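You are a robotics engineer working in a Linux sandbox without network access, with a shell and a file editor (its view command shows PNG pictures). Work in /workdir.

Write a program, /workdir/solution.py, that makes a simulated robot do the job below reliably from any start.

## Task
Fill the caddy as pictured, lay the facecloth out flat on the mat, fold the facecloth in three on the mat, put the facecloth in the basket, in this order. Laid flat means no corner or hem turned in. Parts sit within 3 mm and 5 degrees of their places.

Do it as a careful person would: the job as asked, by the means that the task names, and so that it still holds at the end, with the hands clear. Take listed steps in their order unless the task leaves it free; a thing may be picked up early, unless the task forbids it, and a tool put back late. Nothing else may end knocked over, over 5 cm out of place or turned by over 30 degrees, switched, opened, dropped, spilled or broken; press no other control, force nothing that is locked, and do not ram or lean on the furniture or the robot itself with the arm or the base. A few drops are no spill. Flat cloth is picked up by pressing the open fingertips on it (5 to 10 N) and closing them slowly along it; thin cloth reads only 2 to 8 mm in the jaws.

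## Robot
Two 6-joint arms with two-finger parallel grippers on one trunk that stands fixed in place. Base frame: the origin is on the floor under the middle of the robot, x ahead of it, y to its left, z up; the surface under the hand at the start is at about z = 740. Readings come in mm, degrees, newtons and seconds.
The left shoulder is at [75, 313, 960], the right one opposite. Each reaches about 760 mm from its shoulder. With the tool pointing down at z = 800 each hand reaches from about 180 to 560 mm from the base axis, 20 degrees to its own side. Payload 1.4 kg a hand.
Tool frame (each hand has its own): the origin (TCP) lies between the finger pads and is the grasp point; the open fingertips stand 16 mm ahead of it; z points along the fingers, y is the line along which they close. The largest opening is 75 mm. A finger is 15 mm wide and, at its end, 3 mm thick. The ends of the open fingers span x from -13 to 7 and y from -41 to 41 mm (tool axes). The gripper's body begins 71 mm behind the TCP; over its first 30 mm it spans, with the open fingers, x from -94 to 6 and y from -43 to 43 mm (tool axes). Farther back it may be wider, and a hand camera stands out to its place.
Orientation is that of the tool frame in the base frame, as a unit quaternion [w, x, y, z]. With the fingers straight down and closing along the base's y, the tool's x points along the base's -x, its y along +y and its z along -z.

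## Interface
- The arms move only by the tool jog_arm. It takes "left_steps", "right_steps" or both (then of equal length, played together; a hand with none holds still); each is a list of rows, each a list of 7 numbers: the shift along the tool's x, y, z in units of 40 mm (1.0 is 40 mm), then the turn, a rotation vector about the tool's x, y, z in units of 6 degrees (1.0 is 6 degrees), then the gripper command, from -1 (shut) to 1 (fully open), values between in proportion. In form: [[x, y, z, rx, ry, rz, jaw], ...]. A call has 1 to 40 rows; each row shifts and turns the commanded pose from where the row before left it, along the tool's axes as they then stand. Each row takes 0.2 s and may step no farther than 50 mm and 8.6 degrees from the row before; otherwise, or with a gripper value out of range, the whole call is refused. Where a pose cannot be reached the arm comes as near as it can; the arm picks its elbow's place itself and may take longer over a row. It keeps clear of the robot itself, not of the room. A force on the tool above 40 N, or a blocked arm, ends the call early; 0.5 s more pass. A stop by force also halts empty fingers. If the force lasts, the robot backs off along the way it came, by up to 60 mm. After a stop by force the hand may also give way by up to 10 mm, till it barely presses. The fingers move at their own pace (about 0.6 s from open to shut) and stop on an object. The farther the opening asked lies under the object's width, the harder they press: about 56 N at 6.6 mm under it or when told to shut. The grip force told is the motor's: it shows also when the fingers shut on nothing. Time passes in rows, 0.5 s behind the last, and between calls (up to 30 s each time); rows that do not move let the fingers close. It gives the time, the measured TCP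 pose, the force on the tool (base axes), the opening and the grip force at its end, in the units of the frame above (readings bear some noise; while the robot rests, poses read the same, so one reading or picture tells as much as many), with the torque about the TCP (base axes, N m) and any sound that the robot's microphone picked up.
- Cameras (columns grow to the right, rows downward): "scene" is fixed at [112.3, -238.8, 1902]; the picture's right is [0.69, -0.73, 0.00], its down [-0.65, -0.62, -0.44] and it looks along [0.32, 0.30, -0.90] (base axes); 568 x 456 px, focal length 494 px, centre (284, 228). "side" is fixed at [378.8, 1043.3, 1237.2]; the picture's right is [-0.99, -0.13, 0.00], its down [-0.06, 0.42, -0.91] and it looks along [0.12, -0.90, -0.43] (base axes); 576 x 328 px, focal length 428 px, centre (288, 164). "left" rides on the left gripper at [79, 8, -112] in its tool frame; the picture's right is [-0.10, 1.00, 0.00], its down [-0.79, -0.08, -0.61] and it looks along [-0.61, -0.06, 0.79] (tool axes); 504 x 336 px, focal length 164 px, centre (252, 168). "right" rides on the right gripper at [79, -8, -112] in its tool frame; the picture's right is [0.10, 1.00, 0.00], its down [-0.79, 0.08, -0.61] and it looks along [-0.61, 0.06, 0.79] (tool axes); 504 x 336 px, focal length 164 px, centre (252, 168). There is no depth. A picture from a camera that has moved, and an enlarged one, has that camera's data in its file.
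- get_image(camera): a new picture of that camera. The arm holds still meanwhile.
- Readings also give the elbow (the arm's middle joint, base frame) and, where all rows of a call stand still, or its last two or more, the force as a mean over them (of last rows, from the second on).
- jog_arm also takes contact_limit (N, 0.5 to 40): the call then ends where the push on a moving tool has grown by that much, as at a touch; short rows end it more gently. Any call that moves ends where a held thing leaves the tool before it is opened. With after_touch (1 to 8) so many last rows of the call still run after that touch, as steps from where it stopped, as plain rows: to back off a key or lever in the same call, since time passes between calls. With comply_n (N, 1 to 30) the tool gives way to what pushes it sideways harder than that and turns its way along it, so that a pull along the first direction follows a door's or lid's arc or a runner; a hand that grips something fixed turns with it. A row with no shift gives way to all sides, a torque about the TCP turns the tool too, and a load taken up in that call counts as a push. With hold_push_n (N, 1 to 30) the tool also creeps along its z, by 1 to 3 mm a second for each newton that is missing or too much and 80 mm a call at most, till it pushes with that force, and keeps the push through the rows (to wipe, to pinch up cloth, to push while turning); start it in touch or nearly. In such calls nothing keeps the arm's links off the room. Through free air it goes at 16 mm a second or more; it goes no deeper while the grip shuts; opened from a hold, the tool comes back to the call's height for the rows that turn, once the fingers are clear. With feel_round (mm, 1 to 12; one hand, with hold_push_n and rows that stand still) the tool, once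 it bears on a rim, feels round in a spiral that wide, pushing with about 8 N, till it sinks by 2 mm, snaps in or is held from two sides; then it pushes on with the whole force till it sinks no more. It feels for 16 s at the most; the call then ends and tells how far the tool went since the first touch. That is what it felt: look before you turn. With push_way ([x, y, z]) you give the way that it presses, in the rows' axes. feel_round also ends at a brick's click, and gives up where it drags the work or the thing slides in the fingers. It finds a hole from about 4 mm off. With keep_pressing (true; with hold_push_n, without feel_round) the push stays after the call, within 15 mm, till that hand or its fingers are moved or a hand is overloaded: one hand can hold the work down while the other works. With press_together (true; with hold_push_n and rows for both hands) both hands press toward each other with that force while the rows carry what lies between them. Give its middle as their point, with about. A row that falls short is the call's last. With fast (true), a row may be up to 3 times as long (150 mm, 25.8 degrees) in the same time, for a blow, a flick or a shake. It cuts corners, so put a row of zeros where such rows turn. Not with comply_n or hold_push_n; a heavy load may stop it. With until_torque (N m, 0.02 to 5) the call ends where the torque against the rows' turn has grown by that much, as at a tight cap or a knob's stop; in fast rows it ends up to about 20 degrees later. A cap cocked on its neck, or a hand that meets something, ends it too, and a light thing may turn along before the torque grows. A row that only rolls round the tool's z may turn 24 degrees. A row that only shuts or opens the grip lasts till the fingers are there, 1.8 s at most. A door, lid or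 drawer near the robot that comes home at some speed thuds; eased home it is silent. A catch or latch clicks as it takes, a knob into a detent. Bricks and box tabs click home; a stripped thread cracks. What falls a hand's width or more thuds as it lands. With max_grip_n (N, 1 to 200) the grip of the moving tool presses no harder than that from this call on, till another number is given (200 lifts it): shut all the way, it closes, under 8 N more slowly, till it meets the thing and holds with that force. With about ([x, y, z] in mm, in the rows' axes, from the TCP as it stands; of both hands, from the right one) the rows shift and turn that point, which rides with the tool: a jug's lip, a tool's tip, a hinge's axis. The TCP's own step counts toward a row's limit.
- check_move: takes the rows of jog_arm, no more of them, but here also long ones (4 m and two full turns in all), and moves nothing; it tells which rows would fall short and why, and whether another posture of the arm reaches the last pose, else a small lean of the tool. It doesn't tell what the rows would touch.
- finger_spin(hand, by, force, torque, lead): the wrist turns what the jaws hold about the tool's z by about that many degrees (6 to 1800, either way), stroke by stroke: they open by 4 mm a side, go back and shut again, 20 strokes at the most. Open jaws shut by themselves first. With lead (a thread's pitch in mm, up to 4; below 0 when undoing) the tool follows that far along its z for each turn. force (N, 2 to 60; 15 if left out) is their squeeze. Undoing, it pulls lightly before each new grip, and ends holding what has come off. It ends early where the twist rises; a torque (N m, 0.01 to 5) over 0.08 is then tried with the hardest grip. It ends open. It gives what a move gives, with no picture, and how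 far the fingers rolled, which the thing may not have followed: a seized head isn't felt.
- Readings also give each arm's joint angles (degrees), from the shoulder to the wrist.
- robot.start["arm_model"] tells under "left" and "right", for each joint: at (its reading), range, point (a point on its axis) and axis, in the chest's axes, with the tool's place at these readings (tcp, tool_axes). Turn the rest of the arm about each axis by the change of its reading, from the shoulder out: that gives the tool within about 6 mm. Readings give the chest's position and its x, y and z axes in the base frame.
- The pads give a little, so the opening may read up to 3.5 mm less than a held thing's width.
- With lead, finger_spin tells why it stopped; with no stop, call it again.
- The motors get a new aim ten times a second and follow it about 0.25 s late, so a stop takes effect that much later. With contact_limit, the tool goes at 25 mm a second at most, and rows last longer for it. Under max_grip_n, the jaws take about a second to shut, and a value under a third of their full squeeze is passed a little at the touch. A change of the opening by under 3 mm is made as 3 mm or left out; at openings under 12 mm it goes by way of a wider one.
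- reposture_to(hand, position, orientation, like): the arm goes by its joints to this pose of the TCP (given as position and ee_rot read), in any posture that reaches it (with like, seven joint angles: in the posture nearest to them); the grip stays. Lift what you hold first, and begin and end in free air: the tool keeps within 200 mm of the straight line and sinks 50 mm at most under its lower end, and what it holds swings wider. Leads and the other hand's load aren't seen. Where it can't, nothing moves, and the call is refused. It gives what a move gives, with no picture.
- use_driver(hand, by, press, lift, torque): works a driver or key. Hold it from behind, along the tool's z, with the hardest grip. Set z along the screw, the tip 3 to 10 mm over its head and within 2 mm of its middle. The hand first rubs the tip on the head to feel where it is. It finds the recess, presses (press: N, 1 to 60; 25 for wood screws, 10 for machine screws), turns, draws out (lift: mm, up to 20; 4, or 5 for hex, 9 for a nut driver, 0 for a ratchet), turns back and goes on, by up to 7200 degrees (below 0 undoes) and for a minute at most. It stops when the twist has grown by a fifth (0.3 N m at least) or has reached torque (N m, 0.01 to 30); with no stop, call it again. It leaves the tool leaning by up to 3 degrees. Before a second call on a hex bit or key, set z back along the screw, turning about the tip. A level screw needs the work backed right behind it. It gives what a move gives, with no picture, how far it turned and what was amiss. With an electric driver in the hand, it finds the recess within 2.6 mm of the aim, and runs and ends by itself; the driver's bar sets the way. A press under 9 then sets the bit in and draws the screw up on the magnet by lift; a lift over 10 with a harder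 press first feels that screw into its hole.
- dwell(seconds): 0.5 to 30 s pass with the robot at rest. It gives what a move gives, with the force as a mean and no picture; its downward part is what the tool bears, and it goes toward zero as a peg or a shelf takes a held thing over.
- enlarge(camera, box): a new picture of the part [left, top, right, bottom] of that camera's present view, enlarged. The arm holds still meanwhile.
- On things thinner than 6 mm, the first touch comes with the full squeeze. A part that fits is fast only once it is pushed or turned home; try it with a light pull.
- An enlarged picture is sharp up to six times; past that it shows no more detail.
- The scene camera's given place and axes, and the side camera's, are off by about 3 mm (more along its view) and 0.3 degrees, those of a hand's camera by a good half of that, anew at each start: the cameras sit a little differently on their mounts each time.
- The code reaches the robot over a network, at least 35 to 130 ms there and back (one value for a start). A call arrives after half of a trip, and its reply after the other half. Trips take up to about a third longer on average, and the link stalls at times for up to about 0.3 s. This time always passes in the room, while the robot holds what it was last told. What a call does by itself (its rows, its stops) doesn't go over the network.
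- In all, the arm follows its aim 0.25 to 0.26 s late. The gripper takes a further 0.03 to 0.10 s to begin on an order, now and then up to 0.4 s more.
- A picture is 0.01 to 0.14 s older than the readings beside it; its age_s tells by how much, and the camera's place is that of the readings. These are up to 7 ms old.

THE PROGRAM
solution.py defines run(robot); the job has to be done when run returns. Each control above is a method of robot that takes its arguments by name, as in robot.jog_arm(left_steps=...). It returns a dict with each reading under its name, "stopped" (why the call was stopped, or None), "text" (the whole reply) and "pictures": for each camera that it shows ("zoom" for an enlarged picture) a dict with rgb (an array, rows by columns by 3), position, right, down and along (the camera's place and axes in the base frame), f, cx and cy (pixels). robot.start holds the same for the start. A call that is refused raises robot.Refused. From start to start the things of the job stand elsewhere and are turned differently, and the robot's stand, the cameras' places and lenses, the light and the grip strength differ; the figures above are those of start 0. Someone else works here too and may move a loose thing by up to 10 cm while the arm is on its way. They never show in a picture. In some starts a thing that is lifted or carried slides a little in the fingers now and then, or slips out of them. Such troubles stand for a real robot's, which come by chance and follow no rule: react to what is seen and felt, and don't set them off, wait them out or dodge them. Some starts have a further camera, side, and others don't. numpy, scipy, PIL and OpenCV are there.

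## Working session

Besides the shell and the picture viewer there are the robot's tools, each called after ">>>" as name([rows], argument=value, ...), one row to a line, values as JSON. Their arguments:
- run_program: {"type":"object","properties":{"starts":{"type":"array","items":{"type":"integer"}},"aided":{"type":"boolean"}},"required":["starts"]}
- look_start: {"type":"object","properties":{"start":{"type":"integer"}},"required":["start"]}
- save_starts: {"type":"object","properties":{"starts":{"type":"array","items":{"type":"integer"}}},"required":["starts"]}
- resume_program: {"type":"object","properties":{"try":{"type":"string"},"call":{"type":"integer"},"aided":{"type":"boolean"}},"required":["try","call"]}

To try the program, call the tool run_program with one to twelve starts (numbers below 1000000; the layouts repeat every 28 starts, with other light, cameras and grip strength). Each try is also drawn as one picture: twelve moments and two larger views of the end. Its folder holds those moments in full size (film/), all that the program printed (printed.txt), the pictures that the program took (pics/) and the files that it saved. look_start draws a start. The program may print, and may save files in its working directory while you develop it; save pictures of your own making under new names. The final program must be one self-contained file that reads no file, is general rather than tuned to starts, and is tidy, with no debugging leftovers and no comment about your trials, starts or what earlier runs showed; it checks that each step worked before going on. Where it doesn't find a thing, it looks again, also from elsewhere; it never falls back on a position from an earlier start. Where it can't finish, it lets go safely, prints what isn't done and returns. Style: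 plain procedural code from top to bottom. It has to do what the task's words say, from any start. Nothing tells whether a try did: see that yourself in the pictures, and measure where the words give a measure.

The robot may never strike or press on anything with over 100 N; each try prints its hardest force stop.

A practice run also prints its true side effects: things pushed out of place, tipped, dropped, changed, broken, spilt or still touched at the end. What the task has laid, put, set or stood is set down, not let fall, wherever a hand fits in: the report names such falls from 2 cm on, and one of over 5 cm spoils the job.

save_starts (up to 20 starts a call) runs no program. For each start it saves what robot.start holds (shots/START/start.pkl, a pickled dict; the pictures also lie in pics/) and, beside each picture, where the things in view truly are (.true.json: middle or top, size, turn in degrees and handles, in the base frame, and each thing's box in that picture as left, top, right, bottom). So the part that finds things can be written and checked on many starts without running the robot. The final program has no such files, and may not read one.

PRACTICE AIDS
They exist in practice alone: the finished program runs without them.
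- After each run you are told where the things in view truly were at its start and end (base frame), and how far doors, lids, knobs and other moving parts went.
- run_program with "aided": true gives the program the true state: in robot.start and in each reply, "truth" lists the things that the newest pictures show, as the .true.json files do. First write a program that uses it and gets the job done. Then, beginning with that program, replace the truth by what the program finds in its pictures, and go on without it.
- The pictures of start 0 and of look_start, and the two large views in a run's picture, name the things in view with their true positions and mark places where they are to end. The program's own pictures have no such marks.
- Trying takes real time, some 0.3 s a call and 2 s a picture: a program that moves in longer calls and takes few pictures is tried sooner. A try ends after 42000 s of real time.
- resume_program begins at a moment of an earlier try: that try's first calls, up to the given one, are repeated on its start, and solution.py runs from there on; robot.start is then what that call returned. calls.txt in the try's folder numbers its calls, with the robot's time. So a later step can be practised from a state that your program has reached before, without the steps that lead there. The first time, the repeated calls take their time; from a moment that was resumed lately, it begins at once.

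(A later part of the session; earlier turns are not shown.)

View /workdir/v/a.png

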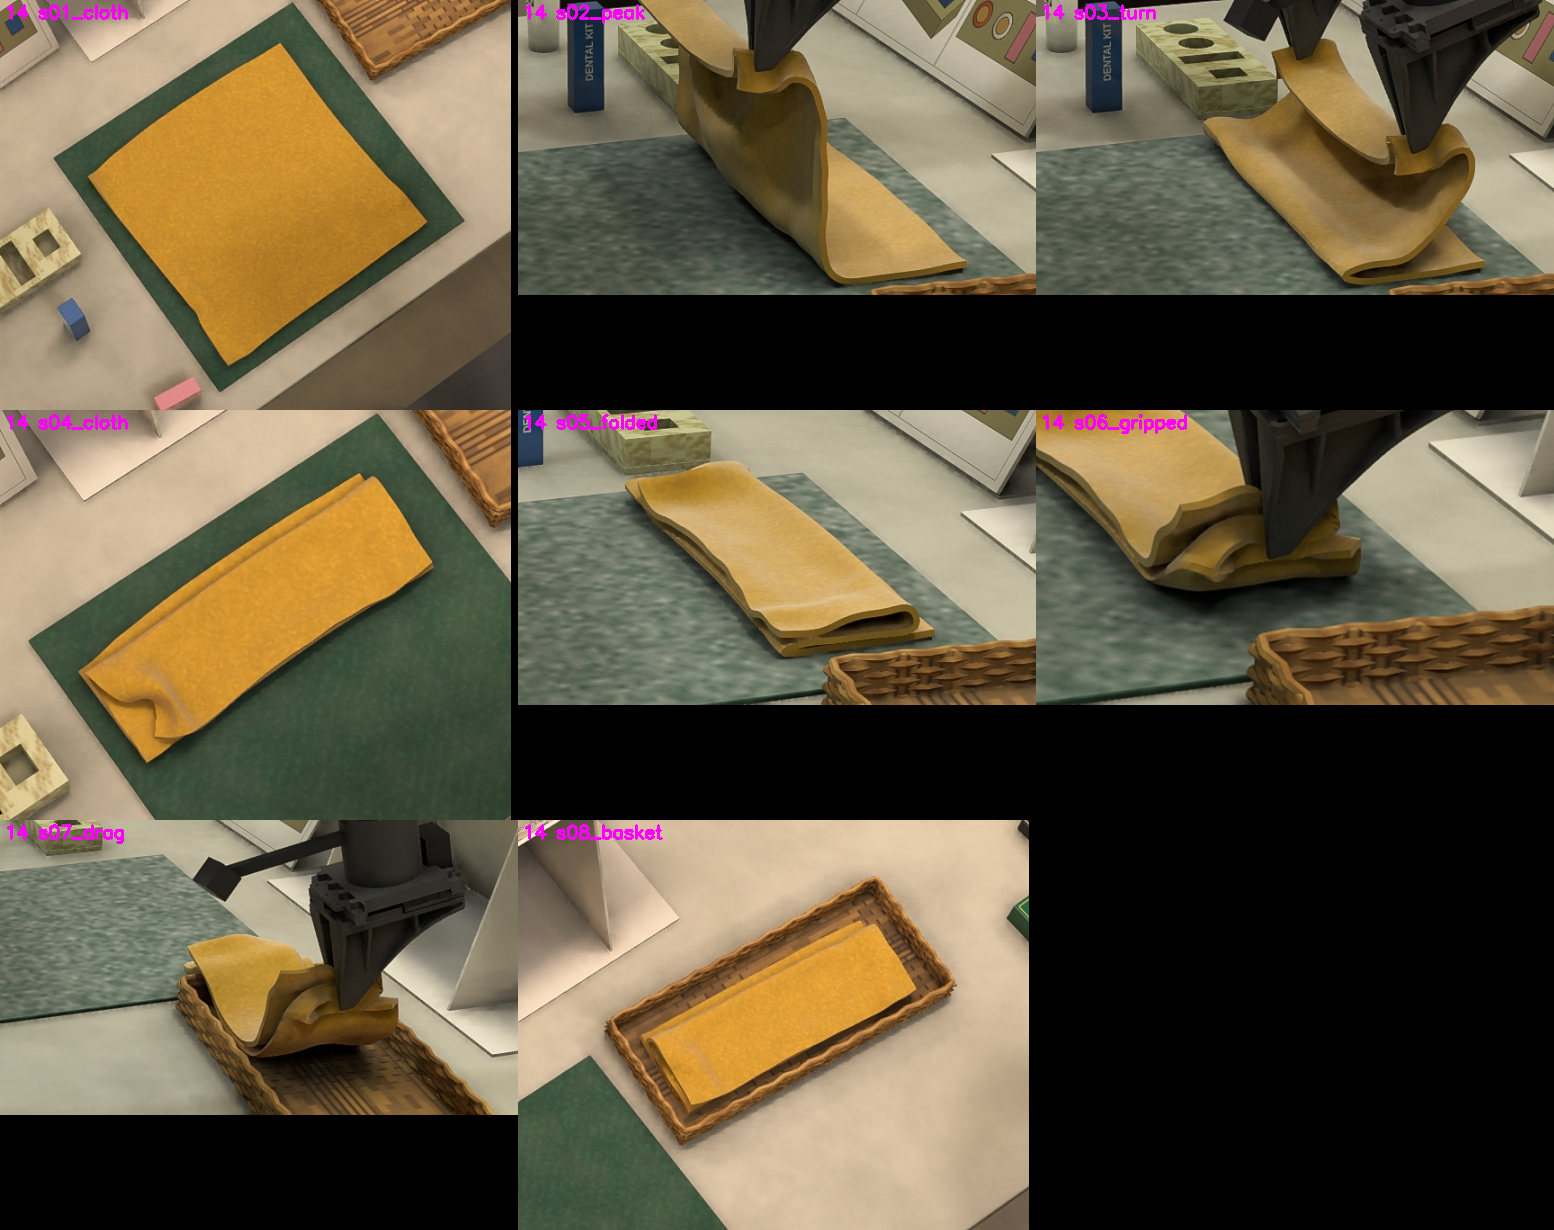

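View /workdir/runs/015_start14/film.png

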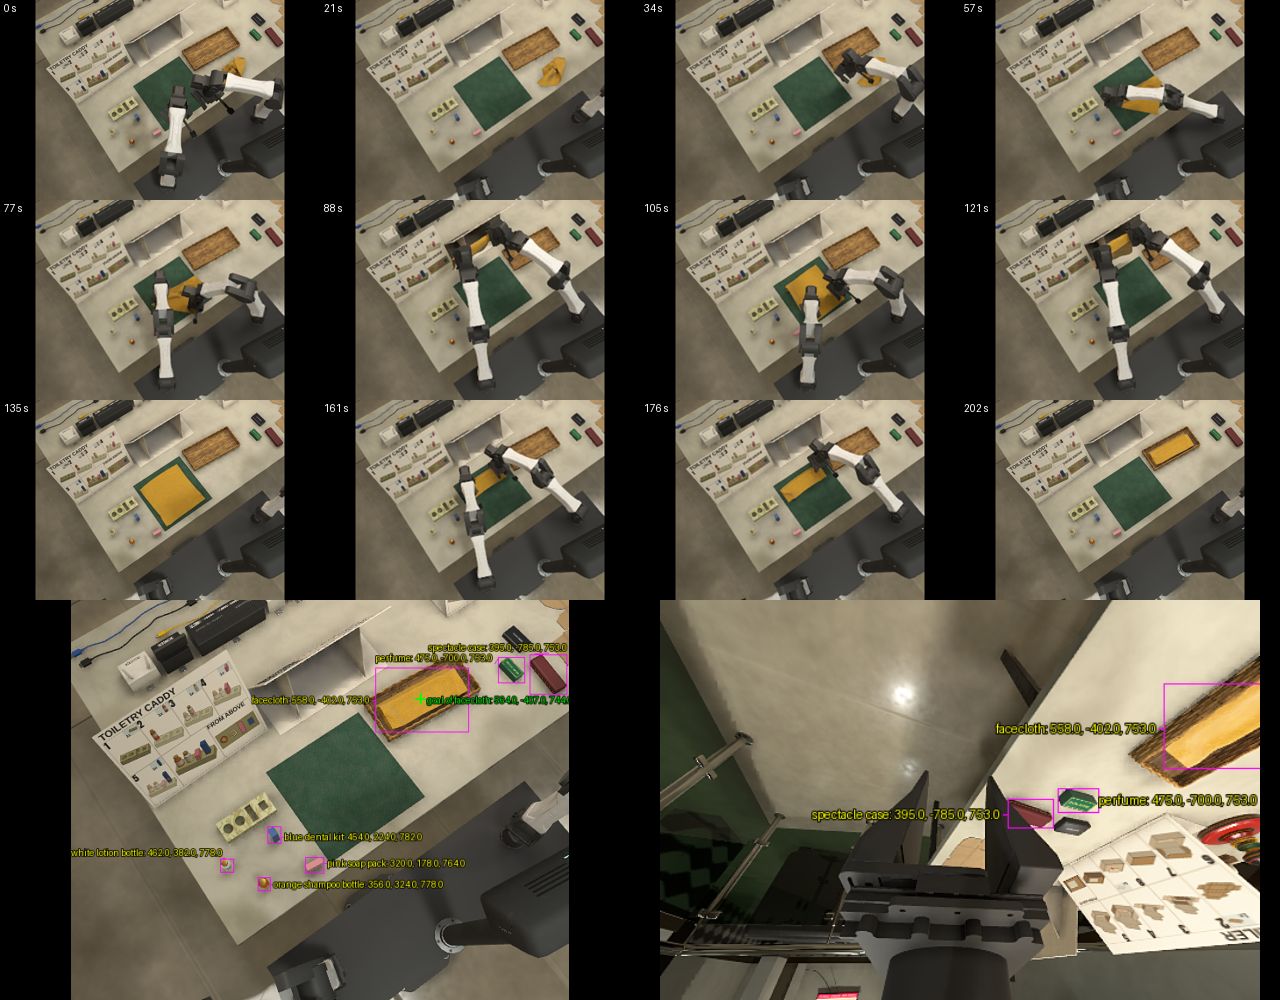

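```bash
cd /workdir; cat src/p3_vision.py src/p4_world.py
```

```text
# ---------------------------------------------------------------- cameras and edge fitting

def camera_axes(cam):
    return Rotation.from_matrix(np.array([cam["right"], cam["down"], cam["along"]]).T).as_matrix()


def placed(cam, position, axes):
    return dict(cam, position=position, right=axes[:, 0], down=axes[:, 1], along=axes[:, 2])


def project(cam, points):
    d = np.asarray(points, float) - cam["position"]
    depth = np.maximum(d @ cam["along"], 1.0)
    return np.stack([cam["cx"] + cam["f"] * (d @ cam["right"]) / depth,
                     cam["cy"] + cam["f"] * (d @ cam["down"]) / depth], -1)


def on_level(cam, pixels, z):
    """Where the rays through these pixels meet the height z."""
    uv = (np.asarray(pixels, float) - [cam["cx"], cam["cy"]]) / cam["f"]
    rays = uv[..., :1] * cam["right"] + uv[..., 1:] * cam["down"] + cam["along"]
    return cam["position"] + rays * (z - cam["position"][2]) / np.minimum(rays[..., 2:], -1e-3)


def in_picture(cam, pixels, margin=0):
    height, width = cam["rgb"].shape[:2]
    return ((pixels > margin) & (pixels < [width - margin, height - margin])).all(-1)


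def sample(image, pixels):
    uv = (pixels - 0.5).astype(np.float32)
    return cv2.remap(image, uv[..., 0], uv[..., 1], cv2.INTER_LINEAR, borderMode=cv2.BORDER_REPLICATE)


def balanced(cam):
    """The picture in units of the table's colour, which is the commonest pale, nearly grey one."""
    rgb = cam["rgb"].astype(np.float32)
    pixels = rgb[::3, ::3].reshape(-1, 3) + 1
    light = pixels.mean(1)
    grey = pixels.min(1) > 0.62 * pixels.max(1)
    pale = grey & (light > 0.6 * np.percentile(light, 95))
    return rgb / np.median(pixels[pale] if pale.sum() > 100 else light[:, None], axis=0).astype(np.float32)


def segment(a, b, spacing):
    """Points along an edge and its direction; the inside lies to the left, seen from outside the body."""
    count = max(2, int(norm(b - a) / spacing))
    share = (np.arange(count)[:, None] + 0.5) / count
    return np.stack([a + share * (b - a), np.tile(unit(b - a), (count, 1))], 1)


def rectangle(sx, sy, z, spacing, y=0.0):
    c = [vec(a * sx / 2, y + b * sy / 2, z) for a, b in ((1, 1), (-1, 1), (-1, -1), (1, -1))]
    return [segment(c[i], c[(i + 1) % 4], spacing) for i in range(4)]


def circle(radius, z, count, y=0.0):
    a = np.linspace(0, 2 * np.pi, count, endpoint=False)
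    return np.stack([np.c_[radius * np.cos(a), y + radius * np.sin(a), z + 0 * a],
                     np.c_[-np.sin(a), np.cos(a), 0 * a]], 1)


def posed(edges, origin, R):
    return np.stack([edges[:, 0] @ R.T + origin, edges[:, 1] @ R.T], 1)


def edge_pixels(cam, edges):
    """The edge points in the picture and their outward normals."""
    uv = project(cam, edges[:, 0])
    along = project(cam, edges[:, 0] + 0.2 * edges[:, 1]) - uv
    along /= np.linalg.norm(along, axis=1, keepdims=True) + 1e-9
    return uv, np.c_[-along[:, 1], along[:, 0]]


def search_edges(image, uv, normals, reach, kinds, score):
    """For each point the offset along its normal of the best edge within reach, and its strength."""
    offsets = np.arange(-reach - 3.5, reach + 3.51, 0.5)
    lines = sample(image, uv[:, None] + normals[:, None] * offsets[:, None])
    wide = ndimage.uniform_filter1d(lines, 3, axis=1)
    step = ndimage.gaussian_filter1d(lines, 1.6, axis=1, order=1)[:, 6:-6] * 4
    size, offsets = np.linalg.norm(step, axis=-1), offsets[7:-7]
    a, b, c = size[:, :-2], size[:, 1:-1], size[:, 2:]
    value = np.clip(score(kinds[:, None], wide[:, :-12], wide[:, 12:], step)[:, 1:-1], 0, None) * (b >= a) * (b >= c)
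    best = np.arange(len(uv)), (np.sqrt(value) * (1 - 0.4 * (offsets / (reach + 1)) ** 2)).argmax(1)
    shift = np.clip(0.25 * (a - c) / np.minimum(a - 2 * b + c, -1e-6), -0.25, 0.25)
    return offsets[best[1]] + shift[best], value[best]


def fit_edges(image, model, x, spread, reaches, score, prior=None):
    """Fit the parameters x so that model(x) = (camera, edges, kinds, visible) lies on the picture's edges.

    Returns the parameters, the kinds of the visible points, which of those found their edge, and the covariance.
    """
    x, spread = np.array(x, float), np.array(spread, float)
    prior = x.copy() if prior is None else np.array(prior, float)
    for reach in reaches:
        cam, edges, kinds, visible = model(x)
        uv, normals = edge_pixels(cam, edges)
        use = visible & in_picture(cam, uv, 4)
        if use.sum() < 6:
            return x, kinds[use], np.zeros(use.sum(), bool), np.diag(spread ** 2)
        uv, normals = uv[use], normals[use]
        offset, strength = search_edges(image, uv, normals, reach, kinds[use], score)
        J = np.zeros((len(uv), len(x)))
        for i, nudge in enumerate(np.diag(spread * 0.01)):
            cam, edges = model(x + nudge)[:2]
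            J[:, i] = ((project(cam, edges[use, 0]) - uv) * normals).sum(1) * 100
        step = np.zeros(len(x))
        for scale in np.geomspace(reach / 2, max(0.5, reach / 6), 8):
            weight = np.clip(strength - 0.3, 0, 1) / (1 + ((offset - J @ step) / scale) ** 2) ** 2 / scale ** 2 / 4
            H = J.T @ (J * weight[:, None]) + np.eye(len(x))
            step = np.linalg.solve(H, J.T @ (weight * offset) + (prior - x) / spread)
        x = x + step * spread
    found = (strength > 0.5) & (np.abs(offset - J @ step) < 1.0)
    return x, kinds[use], found, np.linalg.inv(H) * np.outer(spread, spread)


def edge_support(image, cam, edges, kinds, visible, score, gap):
    """How well the edges lie on the picture, judged from colours gap pixels to either side."""
    uv, normals = edge_pixels(cam, edges)
    inner, outer = sample(image, uv + gap * np.stack([-normals, normals]))
    value = np.clip(score(kinds, inner, outer, outer - inner), 0, 1.5)
    return float((value * (visible & in_picture(cam, uv, 2))).sum())


def ramp(value, low, high):
    return np.clip((value - low) / (high - low), 0, 1)


def lightness(c):
    return c.mean(-1)


def greenness(c):
    return (c[..., 1] - c[..., 0]) / (lightness(c) + 0.05)


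def yellowness(c):
    return ((c[..., 0] + c[..., 1]) / 2 - c[..., 2]) / (lightness(c) + 0.05)


# ---------------------------------------------------------------- the mat and the caddy as landmarks

MAT_SIZE, MAT_TOP = (340.0, 350.0), TABLE + 4
CADDY_SIZE, CADDY_TOP = (66.0, 170.0), TABLE + 28
POCKETS = {"shampoo": (62.0, 30.0, None), "lotion": (21.0, 30.0, None),
           "soap": (-19.0, 52.0, 20.0), "dental kit": (-60.0, 27.0, 22.0)}
MAT_EDGE, CADDY_EDGE, POCKET_EDGE = 0, 1, 2
MAT_EDGES = np.concatenate(rectangle(*MAT_SIZE, MAT_TOP, 7))
CADDY_EDGES = np.concatenate(rectangle(*CADDY_SIZE, CADDY_TOP, 4))
POCKET_EDGES = np.concatenate([circle(a / 2, CADDY_TOP, 36, y) if b is None
                               else np.concatenate(rectangle(a, b, CADDY_TOP, 2.6, y)) for y, a, b in POCKETS.values()])


def landmark_score(kinds, inner, outer, step):
    """Edge strength for the green mat on the table, the caddy's top, and its dark pockets; about 1 is clear."""
    rise = lightness(step)
    mat = rise / 0.1 * ramp(greenness(inner), 0.03, 0.12) * ramp(-greenness(outer), -0.12, -0.06) \
        * ramp(lightness(outer), 0.35, 0.55) * ramp(-yellowness(outer), -0.25, -0.15)
    on_top = ramp(yellowness(inner), 0.08, 0.18) * ramp(lightness(inner), 0.35, 0.55) * ramp(greenness(inner), -0.3, -0.2)
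    rim = (np.abs(rise) / 0.15 + np.maximum(0, step[..., 2] - step[..., 1]) / 0.08) * on_top * ramp(lightness(outer), 0.15, 0.25)
    pocket = rise / 0.12 * ramp(yellowness(outer), 0.08, 0.18) * ramp(greenness(outer), -0.3, -0.2) \
        * ramp(lightness(outer) / (lightness(inner) + 0.01), 1.15, 1.5) * ramp(yellowness(inner), 0.0, 0.1)
    return np.where(kinds == MAT_EDGE, mat, np.where(kinds == CADDY_EDGE, rim, pocket))


def landmark_edges(cam, mat=None, caddy=None):
    """Edges of the mat and the caddy, each given as (x, y, yaw), as this camera sees them."""
    edges, kinds = [], []
    if mat is not None:
        e = posed(MAT_EDGES, at(mat, 0), turn(mat[2]))
        facing = (np.cross(e[:, 1], UP) * (cam["position"] - e[:, 0])).sum(1) > 0
        e[facing, 0, 2] = TABLE
        edges.append(e)
        kinds.append(np.full(len(e), MAT_EDGE))
    if caddy is not None:
        for kind, local in ((CADDY_EDGE, CADDY_EDGES), (POCKET_EDGE, POCKET_EDGES)):
            edges.append(posed(local, at(caddy, 0), turn(caddy[2])))
            kinds.append(np.full(len(local), kind))
    edges = np.concatenate(edges)
    return cam, edges, np.concatenate(kinds), (edges[:, 0] - cam["position"]) @ cam["along"] > 30


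def nudged(cam, x, pivot):
    """The camera shifted by x[:3] (mm) and turned about the pivot by x[3:] (degrees)."""
    Q = rot(np.radians(x[3:6]))
    return placed(cam, pivot + x[:3] + Q @ (cam["position"] - pivot), Q @ camera_axes(cam))


# ---------------------------------------------------------------- looking

def scene_view(points=None):
    """A new scene picture, enlarged round the points if any are given, with the camera's place put right."""
    if points is None:
        cam = S["robot"].get_image(camera="scene")["pictures"]["scene"]
    else:
        cam = enlarged("scene", S["scene"], points)
    return placed(cam, S["scene"]["position"], camera_axes(S["scene"]))


def enlarged(name, cam, points):
    size = vec(*cam["rgb"].shape[1::-1])
    uv = project(cam, points)
    low = np.clip(uv.min(0) - 3, 0, size - 24)
    high = np.clip(uv.max(0) + 3, low + 24, size)
    return S["robot"].enlarge(camera=name, box=[int(v) for v in (*low, *high)])["pictures"]["zoom"]


def block(centre, half_x, half_y, top=TABLE, yaw=0.0):
    corners = np.array([[a * half_x, b * half_y, z] for a in (-1, 1) for b in (-1, 1) for z in (TABLE, top)])
    return corners @ turn(yaw).T + at(centre, 0)


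def level_grid(low, high, z, step):
    x, y = np.meshgrid(np.arange(low[0], high[0], step), np.arange(low[1], high[1], step), indexing="ij")
    return np.stack([x, y, np.full_like(x, z)], -1)


def from_above(cam, image, grid):
    uv = project(cam, grid)
    return sample(image, uv) * in_picture(cam, uv)[..., None]


def best_matches(evidence, grid, template, half, yaws, count=1):
    """Slide and turn template(x, y), which is 1 where evidence is expected and -1 where not. Gives (score, pose)s."""
    step = grid[1, 0, 0] - grid[0, 0, 0]
    axis = np.arange(-int(half / step), int(half / step) + 1) * step
    x, y = np.meshgrid(axis, axis, indexing="ij")
    found = []
    for yaw in yaws:
        c, s = direction(yaw)
        kernel = template(c * x + s * y, c * y - s * x).astype(np.float32)
        fit = cv2.filter2D(evidence.astype(np.float32), -1, kernel / kernel.clip(0).sum(), borderType=cv2.BORDER_CONSTANT)
        index = np.unravel_index(fit.argmax(), fit.shape)
        found.append((float(fit[index]), vec(*grid[index][:2], yaw)))
    return sorted(found, key=lambda match: -match[0])[:count]


def slab(x, y, size, margin):
    """A template: 1 on a rectangle, -1 on a margin round it."""
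    out = np.maximum(np.abs(x) - size[0] / 2, np.abs(y) - size[1] / 2)
    return (out < 0) * 2.0 - (out < margin)


def guess_mat(cam):
    grid = level_grid((150, -500), (900, 500), MAT_TOP, 5)
    colours = from_above(cam, balanced(cam), grid)
    green = (greenness(colours) > 0.15) & (lightness(colours) < 0.8) & (yellowness(colours) < 0.25)
    score, pose = best_matches(green, grid, lambda x, y: slab(x, y, MAT_SIZE, 30), 290, range(-45, 45, 3))[0]
    return pose if score > 0.3 else None


def fit_mat(cam, guess):
    """The mat's pose and, from its known size, a better place for the camera."""
    def model(x):
        return landmark_edges(nudged(cam, x, cam["position"]), mat=x[6:])

    x, _, found, _ = fit_edges(balanced(cam), model, np.r_[np.zeros(6), guess], [2, 2, 5, 0.2, 0.2, 0.2, 60, 60, 10],
                               [24, 12, 6, 3, 2], landmark_score)
    return (x[6:], model(x)[0]) if found.sum() > 60 else (None, cam)


def guess_caddy(cam):
    def template(x, y):
        shape = slab(x, y, CADDY_SIZE, 12)
        for middle, a, b in POCKETS.values():
            shape[np.hypot(x, y - middle) < a / 2 if b is None else slab(x, y - middle, (a, b), 0) > 0] = -1
        return shape

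    grid = level_grid((200, -100), (850, 750), CADDY_TOP, 2.5)
    colours = from_above(cam, balanced(cam), grid)
    stone = ramp(yellowness(colours), 0.1, 0.2) * ramp(greenness(colours), -0.3, -0.15) * ramp(lightness(colours), 0.55, 0.8)
    return [pose for score, pose in best_matches(stone, grid, template, 110, range(-180, 180, 6), 8) if score > 0.25]


def fit_caddy(cam, guesses):
    image, best, most = balanced(cam), None, 110
    for guess in guesses:
        x, _, found, _ = fit_edges(image, lambda x: landmark_edges(cam, caddy=x), guess, [20, 20, 10],
                                   [16, 8, 4, 2, 2], landmark_score)
        if found.sum() > most:
            best, most = x, found.sum()
    return best


def find_mat():
    S["scene"] = S["robot"].get_image(camera="scene")["pictures"]["scene"]
    guess = guess_mat(S["scene"])
    if guess is not None:
        S["mat"], cam = fit_mat(scene_view(block(guess, 195, 200, yaw=guess[2])), guess)
        S["scene"] = placed(S["scene"], cam["position"], camera_axes(cam))
    return S.get("mat") is not None


def find_caddy():
    guesses = guess_caddy(scene_view())
    S["caddy"] = fit_caddy(scene_view(block(guesses[0], 70, 115, yaw=guesses[0][2])), guesses) if guesses else None
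    return S["caddy"] is not None


def hand_view(hand, points=None):
    """A picture from the hand, enlarged round the points if any are given, placed as the arm model has it."""
    P, error = reading(hand)[0], hand_error(hand, angles(hand), camera=True)
    if points is None:
        cam = S["robot"].get_image(camera=hand)["pictures"][hand]
    else:
        cam = enlarged(hand, nudged(carried_camera(hand), error, P), points)
    return nudged(cam, error, P)


def carried_camera(hand):
    """The hand's camera where the present readings put it."""
    start = S["start"]
    cam = start["pictures"][hand]
    P, R = reading(hand)
    Q = R @ Rotation.from_quat(np.roll(start[hand + "_ee_rot"], -1)).as_matrix().T
    return placed(cam, P + Q @ (cam["position"] - start[hand + "_position"]), Q @ camera_axes(cam))


def sight_landmarks(hand, wide=False):
    """Look from the hand, measure where it is from the mat and the caddy, and learn from that."""
    cam = S["robot"].get_image(camera=hand)["pictures"][hand]
    image, P, q = balanced(cam), reading(hand)[0], angles(hand)
    expected = hand_error(hand, q, camera=True)

    def model(x):
        return landmark_edges(nudged(cam, x, P), S["mat"], S.get("caddy"))

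    starts = [expected]
    if wide:
        blurred = cv2.GaussianBlur(image, (0, 0), 1.5)
        turns = np.stack(np.meshgrid(*[np.arange(-6, 7, 3.0)] * 3), -1).reshape(-1, 3)
        starts = sorted((expected + np.r_[0, 0, 0, t] for t in turns),
                        key=lambda x: -edge_support(blurred, *model(x), landmark_score, 4))[:3]
    fits = [fit_edges(image, model, x, [12, 12, 12, 4, 4, 4], [12, 8, 5, 3, 2, 2] if wide else [6, 4, 3, 2, 2],
                      landmark_score, expected) for x in starts]
    x, _, found, covariance = max(fits, key=lambda fit: fit[2].sum())
    if found.sum() >= 90:
        learn_error(hand, q, x, covariance)
    return found.sum() >= 90


def calibrate(hand):
    """Learn the arm's errors by looking at the mat and the caddy from several poses over the table."""
    side, good = SIDE[hand], 0
    views = [(-150, 150, 200, -35, 10), (-40, 20, 170, 25, 28), (-110, 0, 140, -45, 5), (-60, 190, 140, -10, 25)]
    for dx, dy, height, swivel, pitch in views + [(dx - 30, dy + 30, h + 40, 0, p + 10) for dx, dy, h, _, p in views]:
        P = at(S["mat"][:2] + [dx, side * dy], TABLE + height)
        leans = [attitude(heading(from_shoulder(hand, P)) + side * swivel, pitch + more) for more in range(0, 31, 5)]
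        R = next((R for R in leans if reachable(hand, [(P, R)])), None)
        if R is not None and good < 4:
            move({hand: [(P, R)]}, straight=False, still=1)
            good += sight_landmarks(hand, wide=good < 2)
    return good >= 2
```

```bash
cd /workdir; cat src/p5_items.py src/p6_plan.py
```

```text
# ---------------------------------------------------------------- the toiletries

# Each has its origin at the middle of its foot, and its x along the longer side of its pocket.
ORANGE, PINK, BLUE, GOLD, WHITE, LABEL = 3, 4, 5, 6, 7, 8
ITEMS = {"shampoo": (ORANGE, vec(28, 28, 77)), "lotion": (WHITE, vec(28, 28, 77)),
         "soap": (PINK, vec(50, 18, 48)), "dental kit": (BLUE, vec(25, 20, 85))}
BOTTLES = ("shampoo", "lotion")
SHOULDER, NECK, CAP_RADIUS = 57.0, 64.0, 9.5
POCKET_FLOOR = TABLE + 6


def colour_share(kind, c):
    """How surely (0 to 1) a balanced colour is of this kind."""
    red, yellow = -greenness(c), (c[..., 1] - c[..., 2]) / (lightness(c) + 0.05)
    if kind == ORANGE:
        return ramp(red, 0.12, 0.3) * ramp(yellow, 0.0, 0.04) * ramp(red - yellow, 0.0, 0.1)
    if kind == PINK:
        return ramp(red, 0.1, 0.2) * ramp(-yellow, -0.04, 0.0)
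    if kind == BLUE:
        return ramp(-yellow, 0.05, 0.15) * ramp(-red, 0.0, 0.05)
    if kind == GOLD:
        return ramp(yellow, 0.16, 0.3) * ramp(red, 0.0, 0.08) * ramp(yellow - red, -0.1, 0.05) * ramp(lightness(c), 0.12, 0.2)
    return ramp(-np.abs(red), -0.16, -0.08) * ramp(-np.abs(yellow), -0.16, -0.08) * ramp(lightness(c), 0.25, 0.4)


def item_score(kinds, inner, outer, step):
    """Edge strength for the outline of a toiletry; about 1 is clear."""
    value = np.zeros(inner.shape[:-1])
    for kind in np.unique(kinds):
        colour = ORANGE if kind == LABEL else kind
        inside = colour_share(colour, inner) * (1 - colour_share(colour, outer) * (0.0 if kind == WHITE else 0.85))
        value = np.where(kinds == kind, np.maximum(inside, colour_share(WHITE, inner) * (kind == LABEL)), value)
    return value * np.linalg.norm(step, axis=-1) / (lightness(inner + outer) * 0.08 + 0.04)


def item_parts(name):
    """Upright prisms (colour, corners, foot, top) that make up the item."""
    colour, size = ITEMS[name]
    if name in BOTTLES:
        ring = circle(1.0, 0, 36)[:, 0, :2]
        return [(colour, ring * size[0] / 2, 0.0, SHOULDER), (GOLD, ring * CAP_RADIUS, NECK, size[2])]
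    return [(colour, size[:2] / 2 * [[1, 1], [-1, 1], [-1, -1], [1, -1]], 0.0, size[2])]


def prism_edges(corners, foot, top, kind):
    """Points on a prism's edges, with their kind and the faces (a point and the normal) to their left and right."""
    edges, faces = [], []
    for before, a, b in zip(np.roll(corners, 1, 0), corners, np.roll(corners, -1, 0)):
        normal, earlier = np.cross(at(b - a, 0), UP), np.cross(at(a - before, 0), UP)
        for p, q, left, right in ((at(a, top), at(b, top), UP, normal), (at(a, foot), at(b, foot), normal, -UP),
                                  (at(a, foot), at(a, top), earlier, normal)):
            edges.append(segment(p, q, 2.5 if p[2] != q[2] else 1.5))
            faces.append(np.tile([left, right], (len(edges[-1]), 1, 1)))
    edges = np.concatenate(edges)
    return edges, np.concatenate(faces), np.where((kind == ORANGE) & (np.abs(edges[:, 0, 2] - 28) < 16), LABEL, kind)


ITEM_EDGES = {name: [np.concatenate(column) for column in
                     zip(*[prism_edges(corners, foot, top, kind) for kind, corners, foot, top in item_parts(name)])]
              for name in ITEMS}


def item_edges(cam, name, pose, chosen=None):
    """The item's edges, and which of them form its outline as this camera sees it."""
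    edges, faces, kinds = ITEM_EDGES[name]
    origin, R = pose
    eye = R.T @ (cam["position"] - origin) - edges[:, 0]
    left, right = ((faces[:, k] * eye).sum(1) > 0 for k in (0, 1))
    eye /= np.linalg.norm(eye, axis=1, keepdims=True)
    outline = (left != right) & (np.abs((eye * edges[:, 1]).sum(1)) < 0.95)
    if name in BOTTLES:
        outline &= ~np.isin(edges[:, 0, 2], (SHOULDER, NECK)) | (eye[:, 2] > 0.9)
    edges = posed(edges, origin, R)
    edges[right, 1] *= -1
    return cam, edges, kinds, outline & ((edges[:, 0] - cam["position"]) @ cam["along"] > 25)


def resting_ways(name):
    """Orientations in which the item can rest on a table, each with the height of its middle; upright comes first."""
    size = ITEMS[name][1]
    ways = [(np.eye(3), size[2] / 2), (rot([np.pi / 2, 0, 0]), size[1] / 2)]
    return ways + [(rot([0, np.pi / 2, 0]), size[0] / 2)] * (name == "dental kit")


def resting_pose(name, way, x, floor):
    """The pose of an item that rests this way with its middle over x[:2], turned by x[2]."""
    R, height = resting_ways(name)[way]
    R = turn(x[2]) @ R
    return at(x, floor + height) - R[:, 2] * ITEMS[name][1][2] / 2, R


def middle(name, pose):
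    return pose[0] + pose[1][:, 2] * ITEMS[name][1][2] / 2


def upright(pose):
    return pose[1][2, 2] > 0.95


def beyond(points, place, size):
    """How far the points lie outside a rectangle of this size at place (x, y, yaw); below 0 inside."""
    local = (np.asarray(points)[..., :2] - place[:2]) @ turn(place[2])[:2, :2]
    return (np.abs(local) - np.array(size) / 2).max(-1)


def floor_under(p):
    if beyond(p, S["caddy"], CADDY_SIZE) < -4:
        return CADDY_TOP
    return MAT_TOP if beyond(p, S["mat"], MAT_SIZE) < 0 else TABLE


def in_work_area(p):
    """Whether this place is on the table, in front of the instruction cards."""
    return -260 < p[0] - S["mat"][0] < 215 and -250 < p[1] - S["mat"][1] < 620


def colour_blobs(cam, image, kind, area):
    """Centres (pixels) of the patches of this colour that cover at least so many square mm, largest first."""
    mask = ndimage.binary_opening(colour_share(kind, cv2.GaussianBlur(image, (0, 0), 0.8)) > 0.5, np.ones((2, 2)))
    _, _, stats, centres = cv2.connectedComponentsWithStats(mask.astype(np.uint8))
    places = on_level(cam, centres + 0.5, TABLE + 40)
    sizes = stats[:, 4] * ((places - cam["position"]) @ cam["along"] / cam["f"]) ** 2
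    return [centres[i] + 0.5 for i in np.argsort(-sizes) if i and sizes[i] > area and in_work_area(places[i])]


def outline_share(kinds, found):
    """How much of the outline was found; a bottle's cap and body count equally."""
    shares = [found[part].sum() / max(12, part.sum()) for part in (kinds == GOLD, kinds != GOLD) if part.any()]
    return float(np.mean(shares)) if shares else 0.0


def fit_resting(cam, image, name, way, guess, reach=6.0):
    """Fit a resting item near the guess (x, y, yaw). Returns its pose and the share of its outline that was found."""
    floor = floor_under(guess)
    scale = cam["f"] / norm(at(guess, TABLE + 30) - cam["position"])
    x, kinds, found, _ = fit_edges(image, lambda x: item_edges(cam, name, resting_pose(name, way, x, floor)), guess,
                                   [10, 10, 15], np.geomspace(max(3, reach * scale), 2, 4), item_score)
    return resting_pose(name, way, x, floor), outline_share(kinds, found)


def search_item(cam, name):
    """The pose of a loose item anywhere in this picture, standing or lying, or None."""
    image, (colour, size) = balanced(cam), ITEMS[name]
    marks = [(GOLD, 50, 70.0)] * (name in BOTTLES) + [(colour, 200, size[2] * 0.55)] * (colour != WHITE)
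    best, most = None, 0.4
    for pixel, mark in [(pixel, mark) for kind, area, mark in marks for pixel in colour_blobs(cam, image, kind, area)[:8]]:
        for way in range(len(resting_ways(name))):
            guesses = []
            for yaw in np.arange(0, 360 if way else 1, 12) if name in BOTTLES else np.arange(0, 180, 15):
                origin, R = resting_pose(name, way, vec(0, 0, yaw), floor_under(on_level(cam, pixel, TABLE + 40)))
                spot = origin + R[:, 2] * mark
                x = np.r_[(on_level(cam, pixel, spot[2]) - spot)[:2], yaw]
                gap = max(1.5, 3 * cam["f"] / norm(at(x, TABLE) - cam["position"]))
                model = item_edges(cam, name, (origin + at(x, 0), R))
                guesses.append((edge_support(image, *model, item_score, gap) / (model[3].sum() + 1), x))
            for support, x in sorted(guesses, key=lambda guess: -guess[0])[:2]:
                pose, share = fit_resting(cam, image, name, way, x) if support > 0.08 else (None, 0)
                share -= 0.08 * (way > 0)
                if share > most and (name not in BOTTLES or body_is_orange(cam, image, pose) == (colour == ORANGE)):
                    best, most = pose, share
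    debug_fit("search", cam, name, best, most)
    return best


def body_is_orange(cam, image, pose):
    points = np.array([circle(12, z, 16)[:, 0] for z in range(6, 62, 5)]) @ pose[1].T + pose[0]
    return colour_share(ORANGE, sample(image, project(cam, points))).mean() > 0.15


# ---------------------------------------------------------------- planning a grasp

def hand_points(width):
    """Points on the fingers, the gripper's body and its camera at this opening (tool frame)."""
    points = []
    for up, front, thick in ((0, -13, 4), (10, -20, 6), (20, -27, 8), (30, -34, 10), (40, -42, 13), (50, -52, 16),
                             (62, -72, 21), (75, -94, 23)):
        points += [(x, side * (width / 2 + out), 16 - up) for x in np.linspace(front, 7, 3 + up // 8)
                   for side in (-1, 1) for out in (0, thick)]
    points += [(x, y, z) for x in np.linspace(-94, 10, 8) for y in np.linspace(-55, 55, 9) for z in (-68, -100)]
    points += [(x, y, z) for x in (20, 35, 50, 65, 80, 97) for y in (-6, 8, 22) for z in (-100, -130)]
    return np.array(points, float)


def item_points(name):
    """Points on the lower part of an item, in its own frame."""
    _, corners, _, top = item_parts(name)[0]
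    ring = corners[::3] if name in BOTTLES else np.concatenate(rectangle(*ITEMS[name][1][:2], 0, 6))[:, 0, :2]
    return np.array([at(p, z) for p in ring for z in (0, top)])


def gap_to_item(points, name, pose):
    local = (points - pose[0]) @ pose[1]
    size = ITEMS[name][1]
    if name in BOTTLES:
        radial = np.hypot(local[..., 0], local[..., 1])
        return np.minimum(np.maximum(radial - size[0] / 2, np.maximum(local[..., 2] - NECK + 3, -local[..., 2])),
                          np.maximum(radial - CAP_RADIUS, np.abs(local[..., 2] - size[2] / 2) - size[2] / 2))
    return (np.abs(local - [0, 0, size[2] / 2]) - size / 2).max(-1)


def clearance(points, skip):
    """The least gap from these points to the table, the caddy, the cards behind it and every item but one."""
    gaps = [points[..., 2] - TABLE, S["mat"][0] + 225 - points[..., 0],
            np.maximum(beyond(points, S["caddy"], CADDY_SIZE), points[..., 2] - CADDY_TOP)]
    gaps += [gap_to_item(points, name, pose) for name, pose in S["items"].items() if name != skip and pose is not None]
    return float(np.min(gaps))


def hand_clearance(pose, width, skip):
    return clearance(hand_points(width) @ pose[1].T + pose[0], skip)


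def seat(name):
    """The pose of the item in its pocket."""
    R = turn(S["caddy"][2])
    return at(S["caddy"], POCKET_FLOOR) + R[:, 1] * POCKETS[name][0], R


def combined(a, b):
    return a[0] + a[1] @ b[0], a[1] @ b[1]


def inverted(a):
    return -a[1].T @ a[0], a[1].T


def raised(pose, height):
    return pose[0] + UP * height, pose[1]


def grasp_width(name, pose, R):
    size = ITEMS[name][1]
    return size[0] if name in BOTTLES else float(np.abs(pose[1].T @ R[:, 1]) @ size)


def grasps(name, pose, pitch, every):
    """Tool poses that hold a standing item, each with the width held."""
    yaws = np.arange(-120, 121, 15.0) if name in BOTTLES else heading(pose[1][:, 0]) + np.arange(0, 360, every)
    height = {"soap": 39, "dental kit": 58}.get(name, 44)
    for yaw in yaws:
        R = attitude(yaw, pitch)
        yield (pose[0] + UP * height - R @ vec(-4, 0, 7), R), grasp_width(name, pose, R)


def pose_merit(name, pose, width, lift, enough):
    """How good a place this is for the hand: below 0 if it cannot go there, else the higher the roomier."""
    gap = hand_clearance(pose, width, name)
    if gap < min(2.0, enough / 4):
        return -1.0
    room = min(solve("left", *p)[1] for p in (pose, raised(pose, lift)))
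    swivel = abs(wrap(heading(-pose[1][:, 0]) - heading(from_shoulder("left", pose[0]))))
    return -1.0 if room < 5 else 1 + min(gap, enough) / enough * 3 + min(room, 10) / 10 - min(swivel, 120) / 120


def plan_transfer(name, pose, goals, every=180):
    """A grasp for a standing item with which the hand can also set it at one of these poses: (grasp, width, goal)."""
    best, most = None, 0.0
    for pitch in (5, 12, 19, 26, 32, 38, 44):
        if most > 9.6 - pitch / 25:
            break
        places = {}
        for grasp, width in grasps(name, pose, pitch, every):
            merit = pose_merit(name, grasp, width + 16, 45, 10)
            held = combined(inverted(pose), grasp)
            for k, goal in enumerate(goals if merit > 0 else []):
                if name in BOTTLES:
                    spins = [goal[1] @ turn(yaw - heading(-grasp[1][:, 0])) @ pose[1] for yaw in (0, 10, -10, 45, 60, -60)]
                else:
                    spins = [goal[1], goal[1] @ turn(180)]
                for R in spins:
                    place = combined((goal[0], R), held)
                    key = k, round(heading(-place[1][:, 0])), round(width)
                    if key not in places:
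                        places[key] = pose_merit(name, place, width + 4, 50, 2.4)
                    if places[key] > 0 and merit + places[key] - pitch / 25 > most:
                        best, most = (grasp, width, (goal[0], R)), merit + places[key] - pitch / 25
    return best


def free_spots(name):
    """Upright poses on clear parts of the table and the mat that the left hand reaches easily, roomiest first."""
    spots = []
    for x in np.arange(S["mat"][0] - 130, min(S["mat"][0] + 20, 500), 35):
        for y in S["mat"][1] + vec(90, 130, 220, 260, 300, 340, 380):
            around = np.array([at(vec(x, y) + 45 * direction(a) + [-15, 0], TABLE + 22) for a in range(0, 360, 30)] + [vec(x, y, TABLE + 22)])
            if clearance(around, name) > 12:
                spots.append((clearance(around + UP * 25, name), (vec(x, y, floor_under(vec(x, y))), turn(S["caddy"][2]))))
    return [pose for _, pose in sorted(spots, key=lambda spot: -spot[0])[:6]]
```

```bash
cd /workdir; cat src/p7_caddy.py
```

```text
# ---------------------------------------------------------------- filling the caddy

ITEM_GRIP = 22.0            # newtons: firm, but kind to a carton


def item_box(name, pose, margin=0.0):
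    size = ITEMS[name][1]
    corners = np.array([[a, b, c] for a in (-1, 1) for b in (-1, 1) for c in (-1, 1)]) * (size / 2 + margin)
    return corners @ pose[1].T + middle(name, pose)


def survey_items(names):
    """Look for these loose items from the scene camera: beside the caddy first, then farther round."""
    names = list(names)
    for centre, half_x, half_y in (([-30, 330], 210, 230), ([-30, 40], 210, 230)):
        if names:
            cam = scene_view(block(S["mat"][:2] + centre, half_x, half_y, TABLE + 60))
            S["items"].update({name: search_item(cam, name) for name in names})
            names = [name for name in names if S["items"][name] is None]


def sight_item(name):
    """Where the left hand's camera finds the item, looking first where it was last seen, or None."""
    pose = S["items"][name]
    cam = hand_view("left", item_box(name, pose, 16))
    seen, share = fit_resting(cam, balanced(cam), name, 0, np.r_[middle(name, pose)[:2], heading(pose[1][:, 0])], 9)
    debug_fit("sight", cam, name, seen, share)
    return seen if share > 0.5 else search_item(hand_view("left"), name)


def moved(pose, x):
    return pose[0] + x[:3], rot(np.radians(x[3:6])) @ pose[1]


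def fit_loosely(cam, image, name, pose, spread, reach, lowest=-np.inf):
    """Fit an item that may be shifted and tilted any way; only its outline above the height lowest is used."""
    def model(x):
        _, edges, kinds, visible = item_edges(cam, name, moved(pose, x))
        return cam, edges, kinds, visible & (edges[:, 0, 2] > lowest)

    scale = cam["f"] / norm(pose[0] - cam["position"])
    x, kinds, found, covariance = fit_edges(image, model, np.zeros(6), spread, np.geomspace(max(3, reach * scale), 2.5, 5), item_score)
    S["cov"] = covariance
    return moved(pose, x), outline_share(kinds[kinds != GOLD], found[kinds != GOLD])


def shadow_mask(cam, bodies, spread=9):
    """The pixels that these convex bodies, given by their corners, cover."""
    mask = np.zeros(cam["rgb"].shape[:2], np.uint8)
    for corners in bodies:
        if ((corners - cam["position"]) @ cam["along"]).min() > 10:
            cv2.fillConvexPoly(mask, cv2.convexHull(project(cam, corners).astype(np.int32)), 1)
    return cv2.dilate(mask, np.ones((spread, spread), np.uint8)).astype(np.float32)


def item_hull(name, pose):
    return [np.array([at(p, z) for p in corners for z in (foot, top)]) @ pose[1].T + pose[0]
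            for _, corners, foot, top in item_parts(name)]


def sight_at_pocket(name, pose, spread, reach, lowest=-np.inf):
    """Measure in one picture how an item near this pose stands to its pocket. Returns its pose, or None.

    The pose is given as if the caddy stood just where it is believed to, so that the arm's errors drop out.
    """
    pivot = at(seat(name)[0], CADDY_TOP)
    cam = hand_view("left", np.r_[item_box(name, pose, 8), block(pivot, 40, 60, CADDY_TOP, S["caddy"][2])])
    image, scale = balanced(cam), cam["f"] / norm(pivot - cam["position"])
    last = S.get("offset", np.zeros(6))
    view = nudged(cam, last, pivot)
    pose, share = fit_loosely(view, image, name, pose, spread, reach, lowest)
    debug_fit("held", view, name, pose, share)
    others = [hull for other, p in S["items"].items() if other != name and p is not None for hull in item_hull(other, p)]
    mask = shadow_mask(view, item_hull(name, pose) + others)

    def model(x):
        shifted, edges, kinds, visible = landmark_edges(nudged(view, x, pivot), caddy=S["caddy"])
        return shifted, edges, kinds, visible & (sample(mask, project(shifted, edges[None, :, 0]))[0] < 0.5)

    fits = [fit_edges(image, model, np.zeros(6), [4, 4, 3, 0.4, 0.4, 1.5], np.geomspace(r * scale, 2.5, 6), landmark_score)
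            for r in (3, 9)]
    x, kinds, found, _ = max(fits, key=lambda fit: fit[2].sum())
    debug_caddy(model(x), x, found)
    if share < 0.3 or found.sum() < max(25, 0.3 * len(found)):
        return None
    S["offset"] = last + x
    Q = rot(np.radians(x[3:]))
    return pivot + x[:3] + Q @ (pose[0] - pivot), Q @ pose[1]


def holding(width):
    return abs(opening("left") - width + 1) < 4.5


def carry_height(name, held, start, end, width):
    """The least height above the table at which hand and item pass everything on the way from start to end."""
    load = item_points(name) @ held[1].T + held[0]
    points = np.r_[hand_points(width), load]
    for height in (45, 60, 75, 100, 120):
        way = [(at(start[0] + s * (end[0] - start[0]), TABLE + height),
                start[1] @ rot(s * rotvec(start[1].T @ end[1]))) for s in np.linspace(0, 1, 25)]
        tools = [combined(pose, inverted(held)) for pose in way]
        if min(clearance(points @ R.T + P, name) - (6 if k < 20 else 2) for k, (P, R) in enumerate(tools)) > 0:
            break
    return height


def travel(hand, goal, jaws=None, height=890):
    """Go over everything on the table to this pose."""
    rise([hand], height)
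    over = raised(goal, max(0, height - goal[0][2]))
    out = unit(from_shoulder(hand, goal[0]))
    choices = [(at(over[0][:2] - back * out, over[0][2]), rot(np.radians(lean) * vec(out[1], -out[0], 0)) @ goal[1])
               for back in (0, 20, 40) for lean in (0, 5, 10, 20)]
    move({hand: [next((pose for pose in choices if reachable(hand, [pose], 2)), goal)]}, jaws, straight=False)
    return move({hand: [goal]}, speed=150, still=1)


def take(name, grasp, width):
    """Bring the hand over the item and look again; grip it if it is still there. Returns its pose in the tool frame."""
    expected = S["items"][name]
    hover = raised(grasp, expected[0][2] + ITEMS[name][1][2] + 30 - grasp[0][2])
    travel("left", hover, {"left": width + 16})
    sight_landmarks("left")
    seen = S["items"][name] = sight_item(name)
    if seen is None or not upright(seen) or norm(seen[0] - expected[0]) > 12:
        return None
    if name in BOTTLES:
        seen = S["items"][name] = seen[0], expected[1]
    grasp = combined(seen, combined(inverted(expected), grasp))
    settle({"left": (at(grasp[0], hover[0][2]), grasp[1])}, 2.5, 3)
    creep({"left": raised(grasp, 10)})
    settle({"left": grasp}, 1.8, 3)
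    show("left", "at grasp")
    held = combined(inverted(tool_pose("left")), seen)
    grip({"left": 0}, max_grip_n=ITEM_GRIP)
    show("left", "gripped")
    held[0][1] = 0
    return held if holding(width) else None


def carry(name, held, goal, width):
    """Carry the held item, no higher than need be, to above the goal. Returns whether it is still held."""
    start = combined(tool_pose("left"), held)
    height = carry_height(name, held, start, goal, width)
    way = [(at(pose[0], TABLE + height), pose[1]) for pose in (start, goal)]
    print("carry", height, move({"left": [combined(pose, inverted(held)) for pose in way]}, speed=120))
    return holding(width)


def insert(name, held, goal, width):
    """Lean the held item, set its low edge into the pocket, draw it to the wall, right it and lower it home."""
    size, square = ITEMS[name][1], name not in BOTTLES
    rim = at(goal[0], CADDY_TOP)
    ahead = at(direction(heading(-combined(goal, inverted(held))[1][:, 0])), 0)
    aside = np.cross(UP, ahead)
    lean = np.radians(4.0 * square * ahead - (5.0 if name == "soap" else 7.5) * aside)
    dip = size[0] / 2 * abs(lean @ aside) + size[1] / 2 * abs(lean @ ahead)

    def tool_at(forward, left, depth, share=1.0):
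        Q = rot(share * lean)
        return combined((rim + forward * ahead + left * square * aside - depth * Q[:, 2], Q @ goal[1]), inverted(held))

    def step(*where, **options):
        creep({"left": tool_at(*where)}, held[0], **options)
        foot = combined(tool_pose("left"), held)[0] - rim
        print("step", where, np.round([foot @ ahead, foot @ aside, -foot[2]], 1), S["reply"]["left_wrist_force"])
        return -foot[2]

    S.pop("offset", None)
    settle({"left": tool_at(2.5, 2, -dip - 13)}, 3, 2, held[0])
    for attempt in range(5):
        tool = tool_pose("left")
        seen = sight_at_pocket(name, combined(tool, held), [5, 3, 6, 3, 5, 3], 8) if holding(width) else None
        if seen is None:
            return False
        print("held change", combined(inverted(tool), seen)[0] - held[0], np.degrees(rotvec(combined(inverted(tool), seen)[1] @ held[1].T)))
        held = combined(inverted(tool), seen)
        if not square:
            spin = heading(ahead) - heading(-(tool[1] @ seen[1].T @ goal[1])[:, 0])
            goal = goal[0], turn(spin) @ goal[1]
        settle({"left": tool_at(2.5, 2, -dip - 4)}, 1.3, 4, held[0])
        step(2.5, 2, 4)
        step(-1, -1, 5)
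        step(-5, -4, 7)
        depth = step(-2, -2, 13, 0.6)
        for forward, left in ((3, 4), (-4, 4), (3, -4), (-4, -4)) if depth < 6 else []:
            depth = max(depth, step(forward, left, 9, 0.8)) if depth < 6 else depth
        if depth >= 6 and holding(width):
            step(0, 0, 17, 0.2)
            for _ in range(3):
                if step(0, 0, 27, 0.0, insist=True) > 20.5:
                    return True
            return combined(tool_pose("left"), held)[0][2] < CADDY_TOP - 12
        print("BLOCKED")
        creep({"left": raised(tool_pose("left"), 14)})
    return False


def let_go(width):
    """Open the left hand just enough and draw it straight up."""
    P, R = tool_pose("left")
    grip({"left": width + 5})
    creep({"left": (P + UP * 12, R)})
    creep({"left": (P + UP * 35, R)})


def set_down(name, held, goal, width):
    """Stand the held item at this pose on the table."""
    if carry(name, held, goal, width):
        tool = combined(goal, inverted(held))
        settle({"left": raised(tool, 8)}, 3, 2)
        creep({"left": raised(tool, -3)})
        creep({"left": raised(tool, -7)})
        let_go(width)


def seated(name):
    """Whether the left hand's camera sees the item standing in its pocket."""
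    seen = sight_at_pocket(name, seat(name), [2, 2, 6, 3, 3, 3], 6, CADDY_TOP + 2)
    print("seated", None if seen is None else (seen[0] - seat(name)[0], np.degrees(rotvec(seen[1]))))
    return seen is not None and norm(seen[0] - seat(name)[0]) < 5 and seen[1][2, 2] > 0.99


def fill(name):
    """Put one item into its pocket, starting over whenever a step fails. Returns whether it is seen there."""
    for _ in range(8):
        if S["items"][name] is None:
            park(["left"])
            survey_items([name])
        pose = S["items"][name]
        if pose is None or not upright(pose):
            print("LOST", name, pose)
            return False
        plan = plan_transfer(name, pose, [seat(name)])
        direct = plan is not None
        plan = plan or plan_transfer(name, pose, free_spots(name), 90)
        if plan is None:
            return False
        grasp, width, goal = plan
        print("plan", name, direct, heading(-grasp[1][:, 0]), np.degrees(np.arccos(-grasp[1][2, 2])), heading(-combined(goal, combined(inverted(pose), grasp))[1][:, 0]))
        held = take(name, grasp, width)
        if held is None:
            print("not taken")
            grip({"left": width + 16})
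            continue
        if direct and carry(name, held, goal, width) and insert(name, held, goal, width):
            let_go(width)
            S["items"][name] = seat(name)
            if seated(name):
                return True
        elif holding(width):
            print("SET DOWN")
            set_down(name, held, goal if not direct else (free_spots(name)[0][0], goal[1]), width)
        S["items"][name] = None
    return False
```

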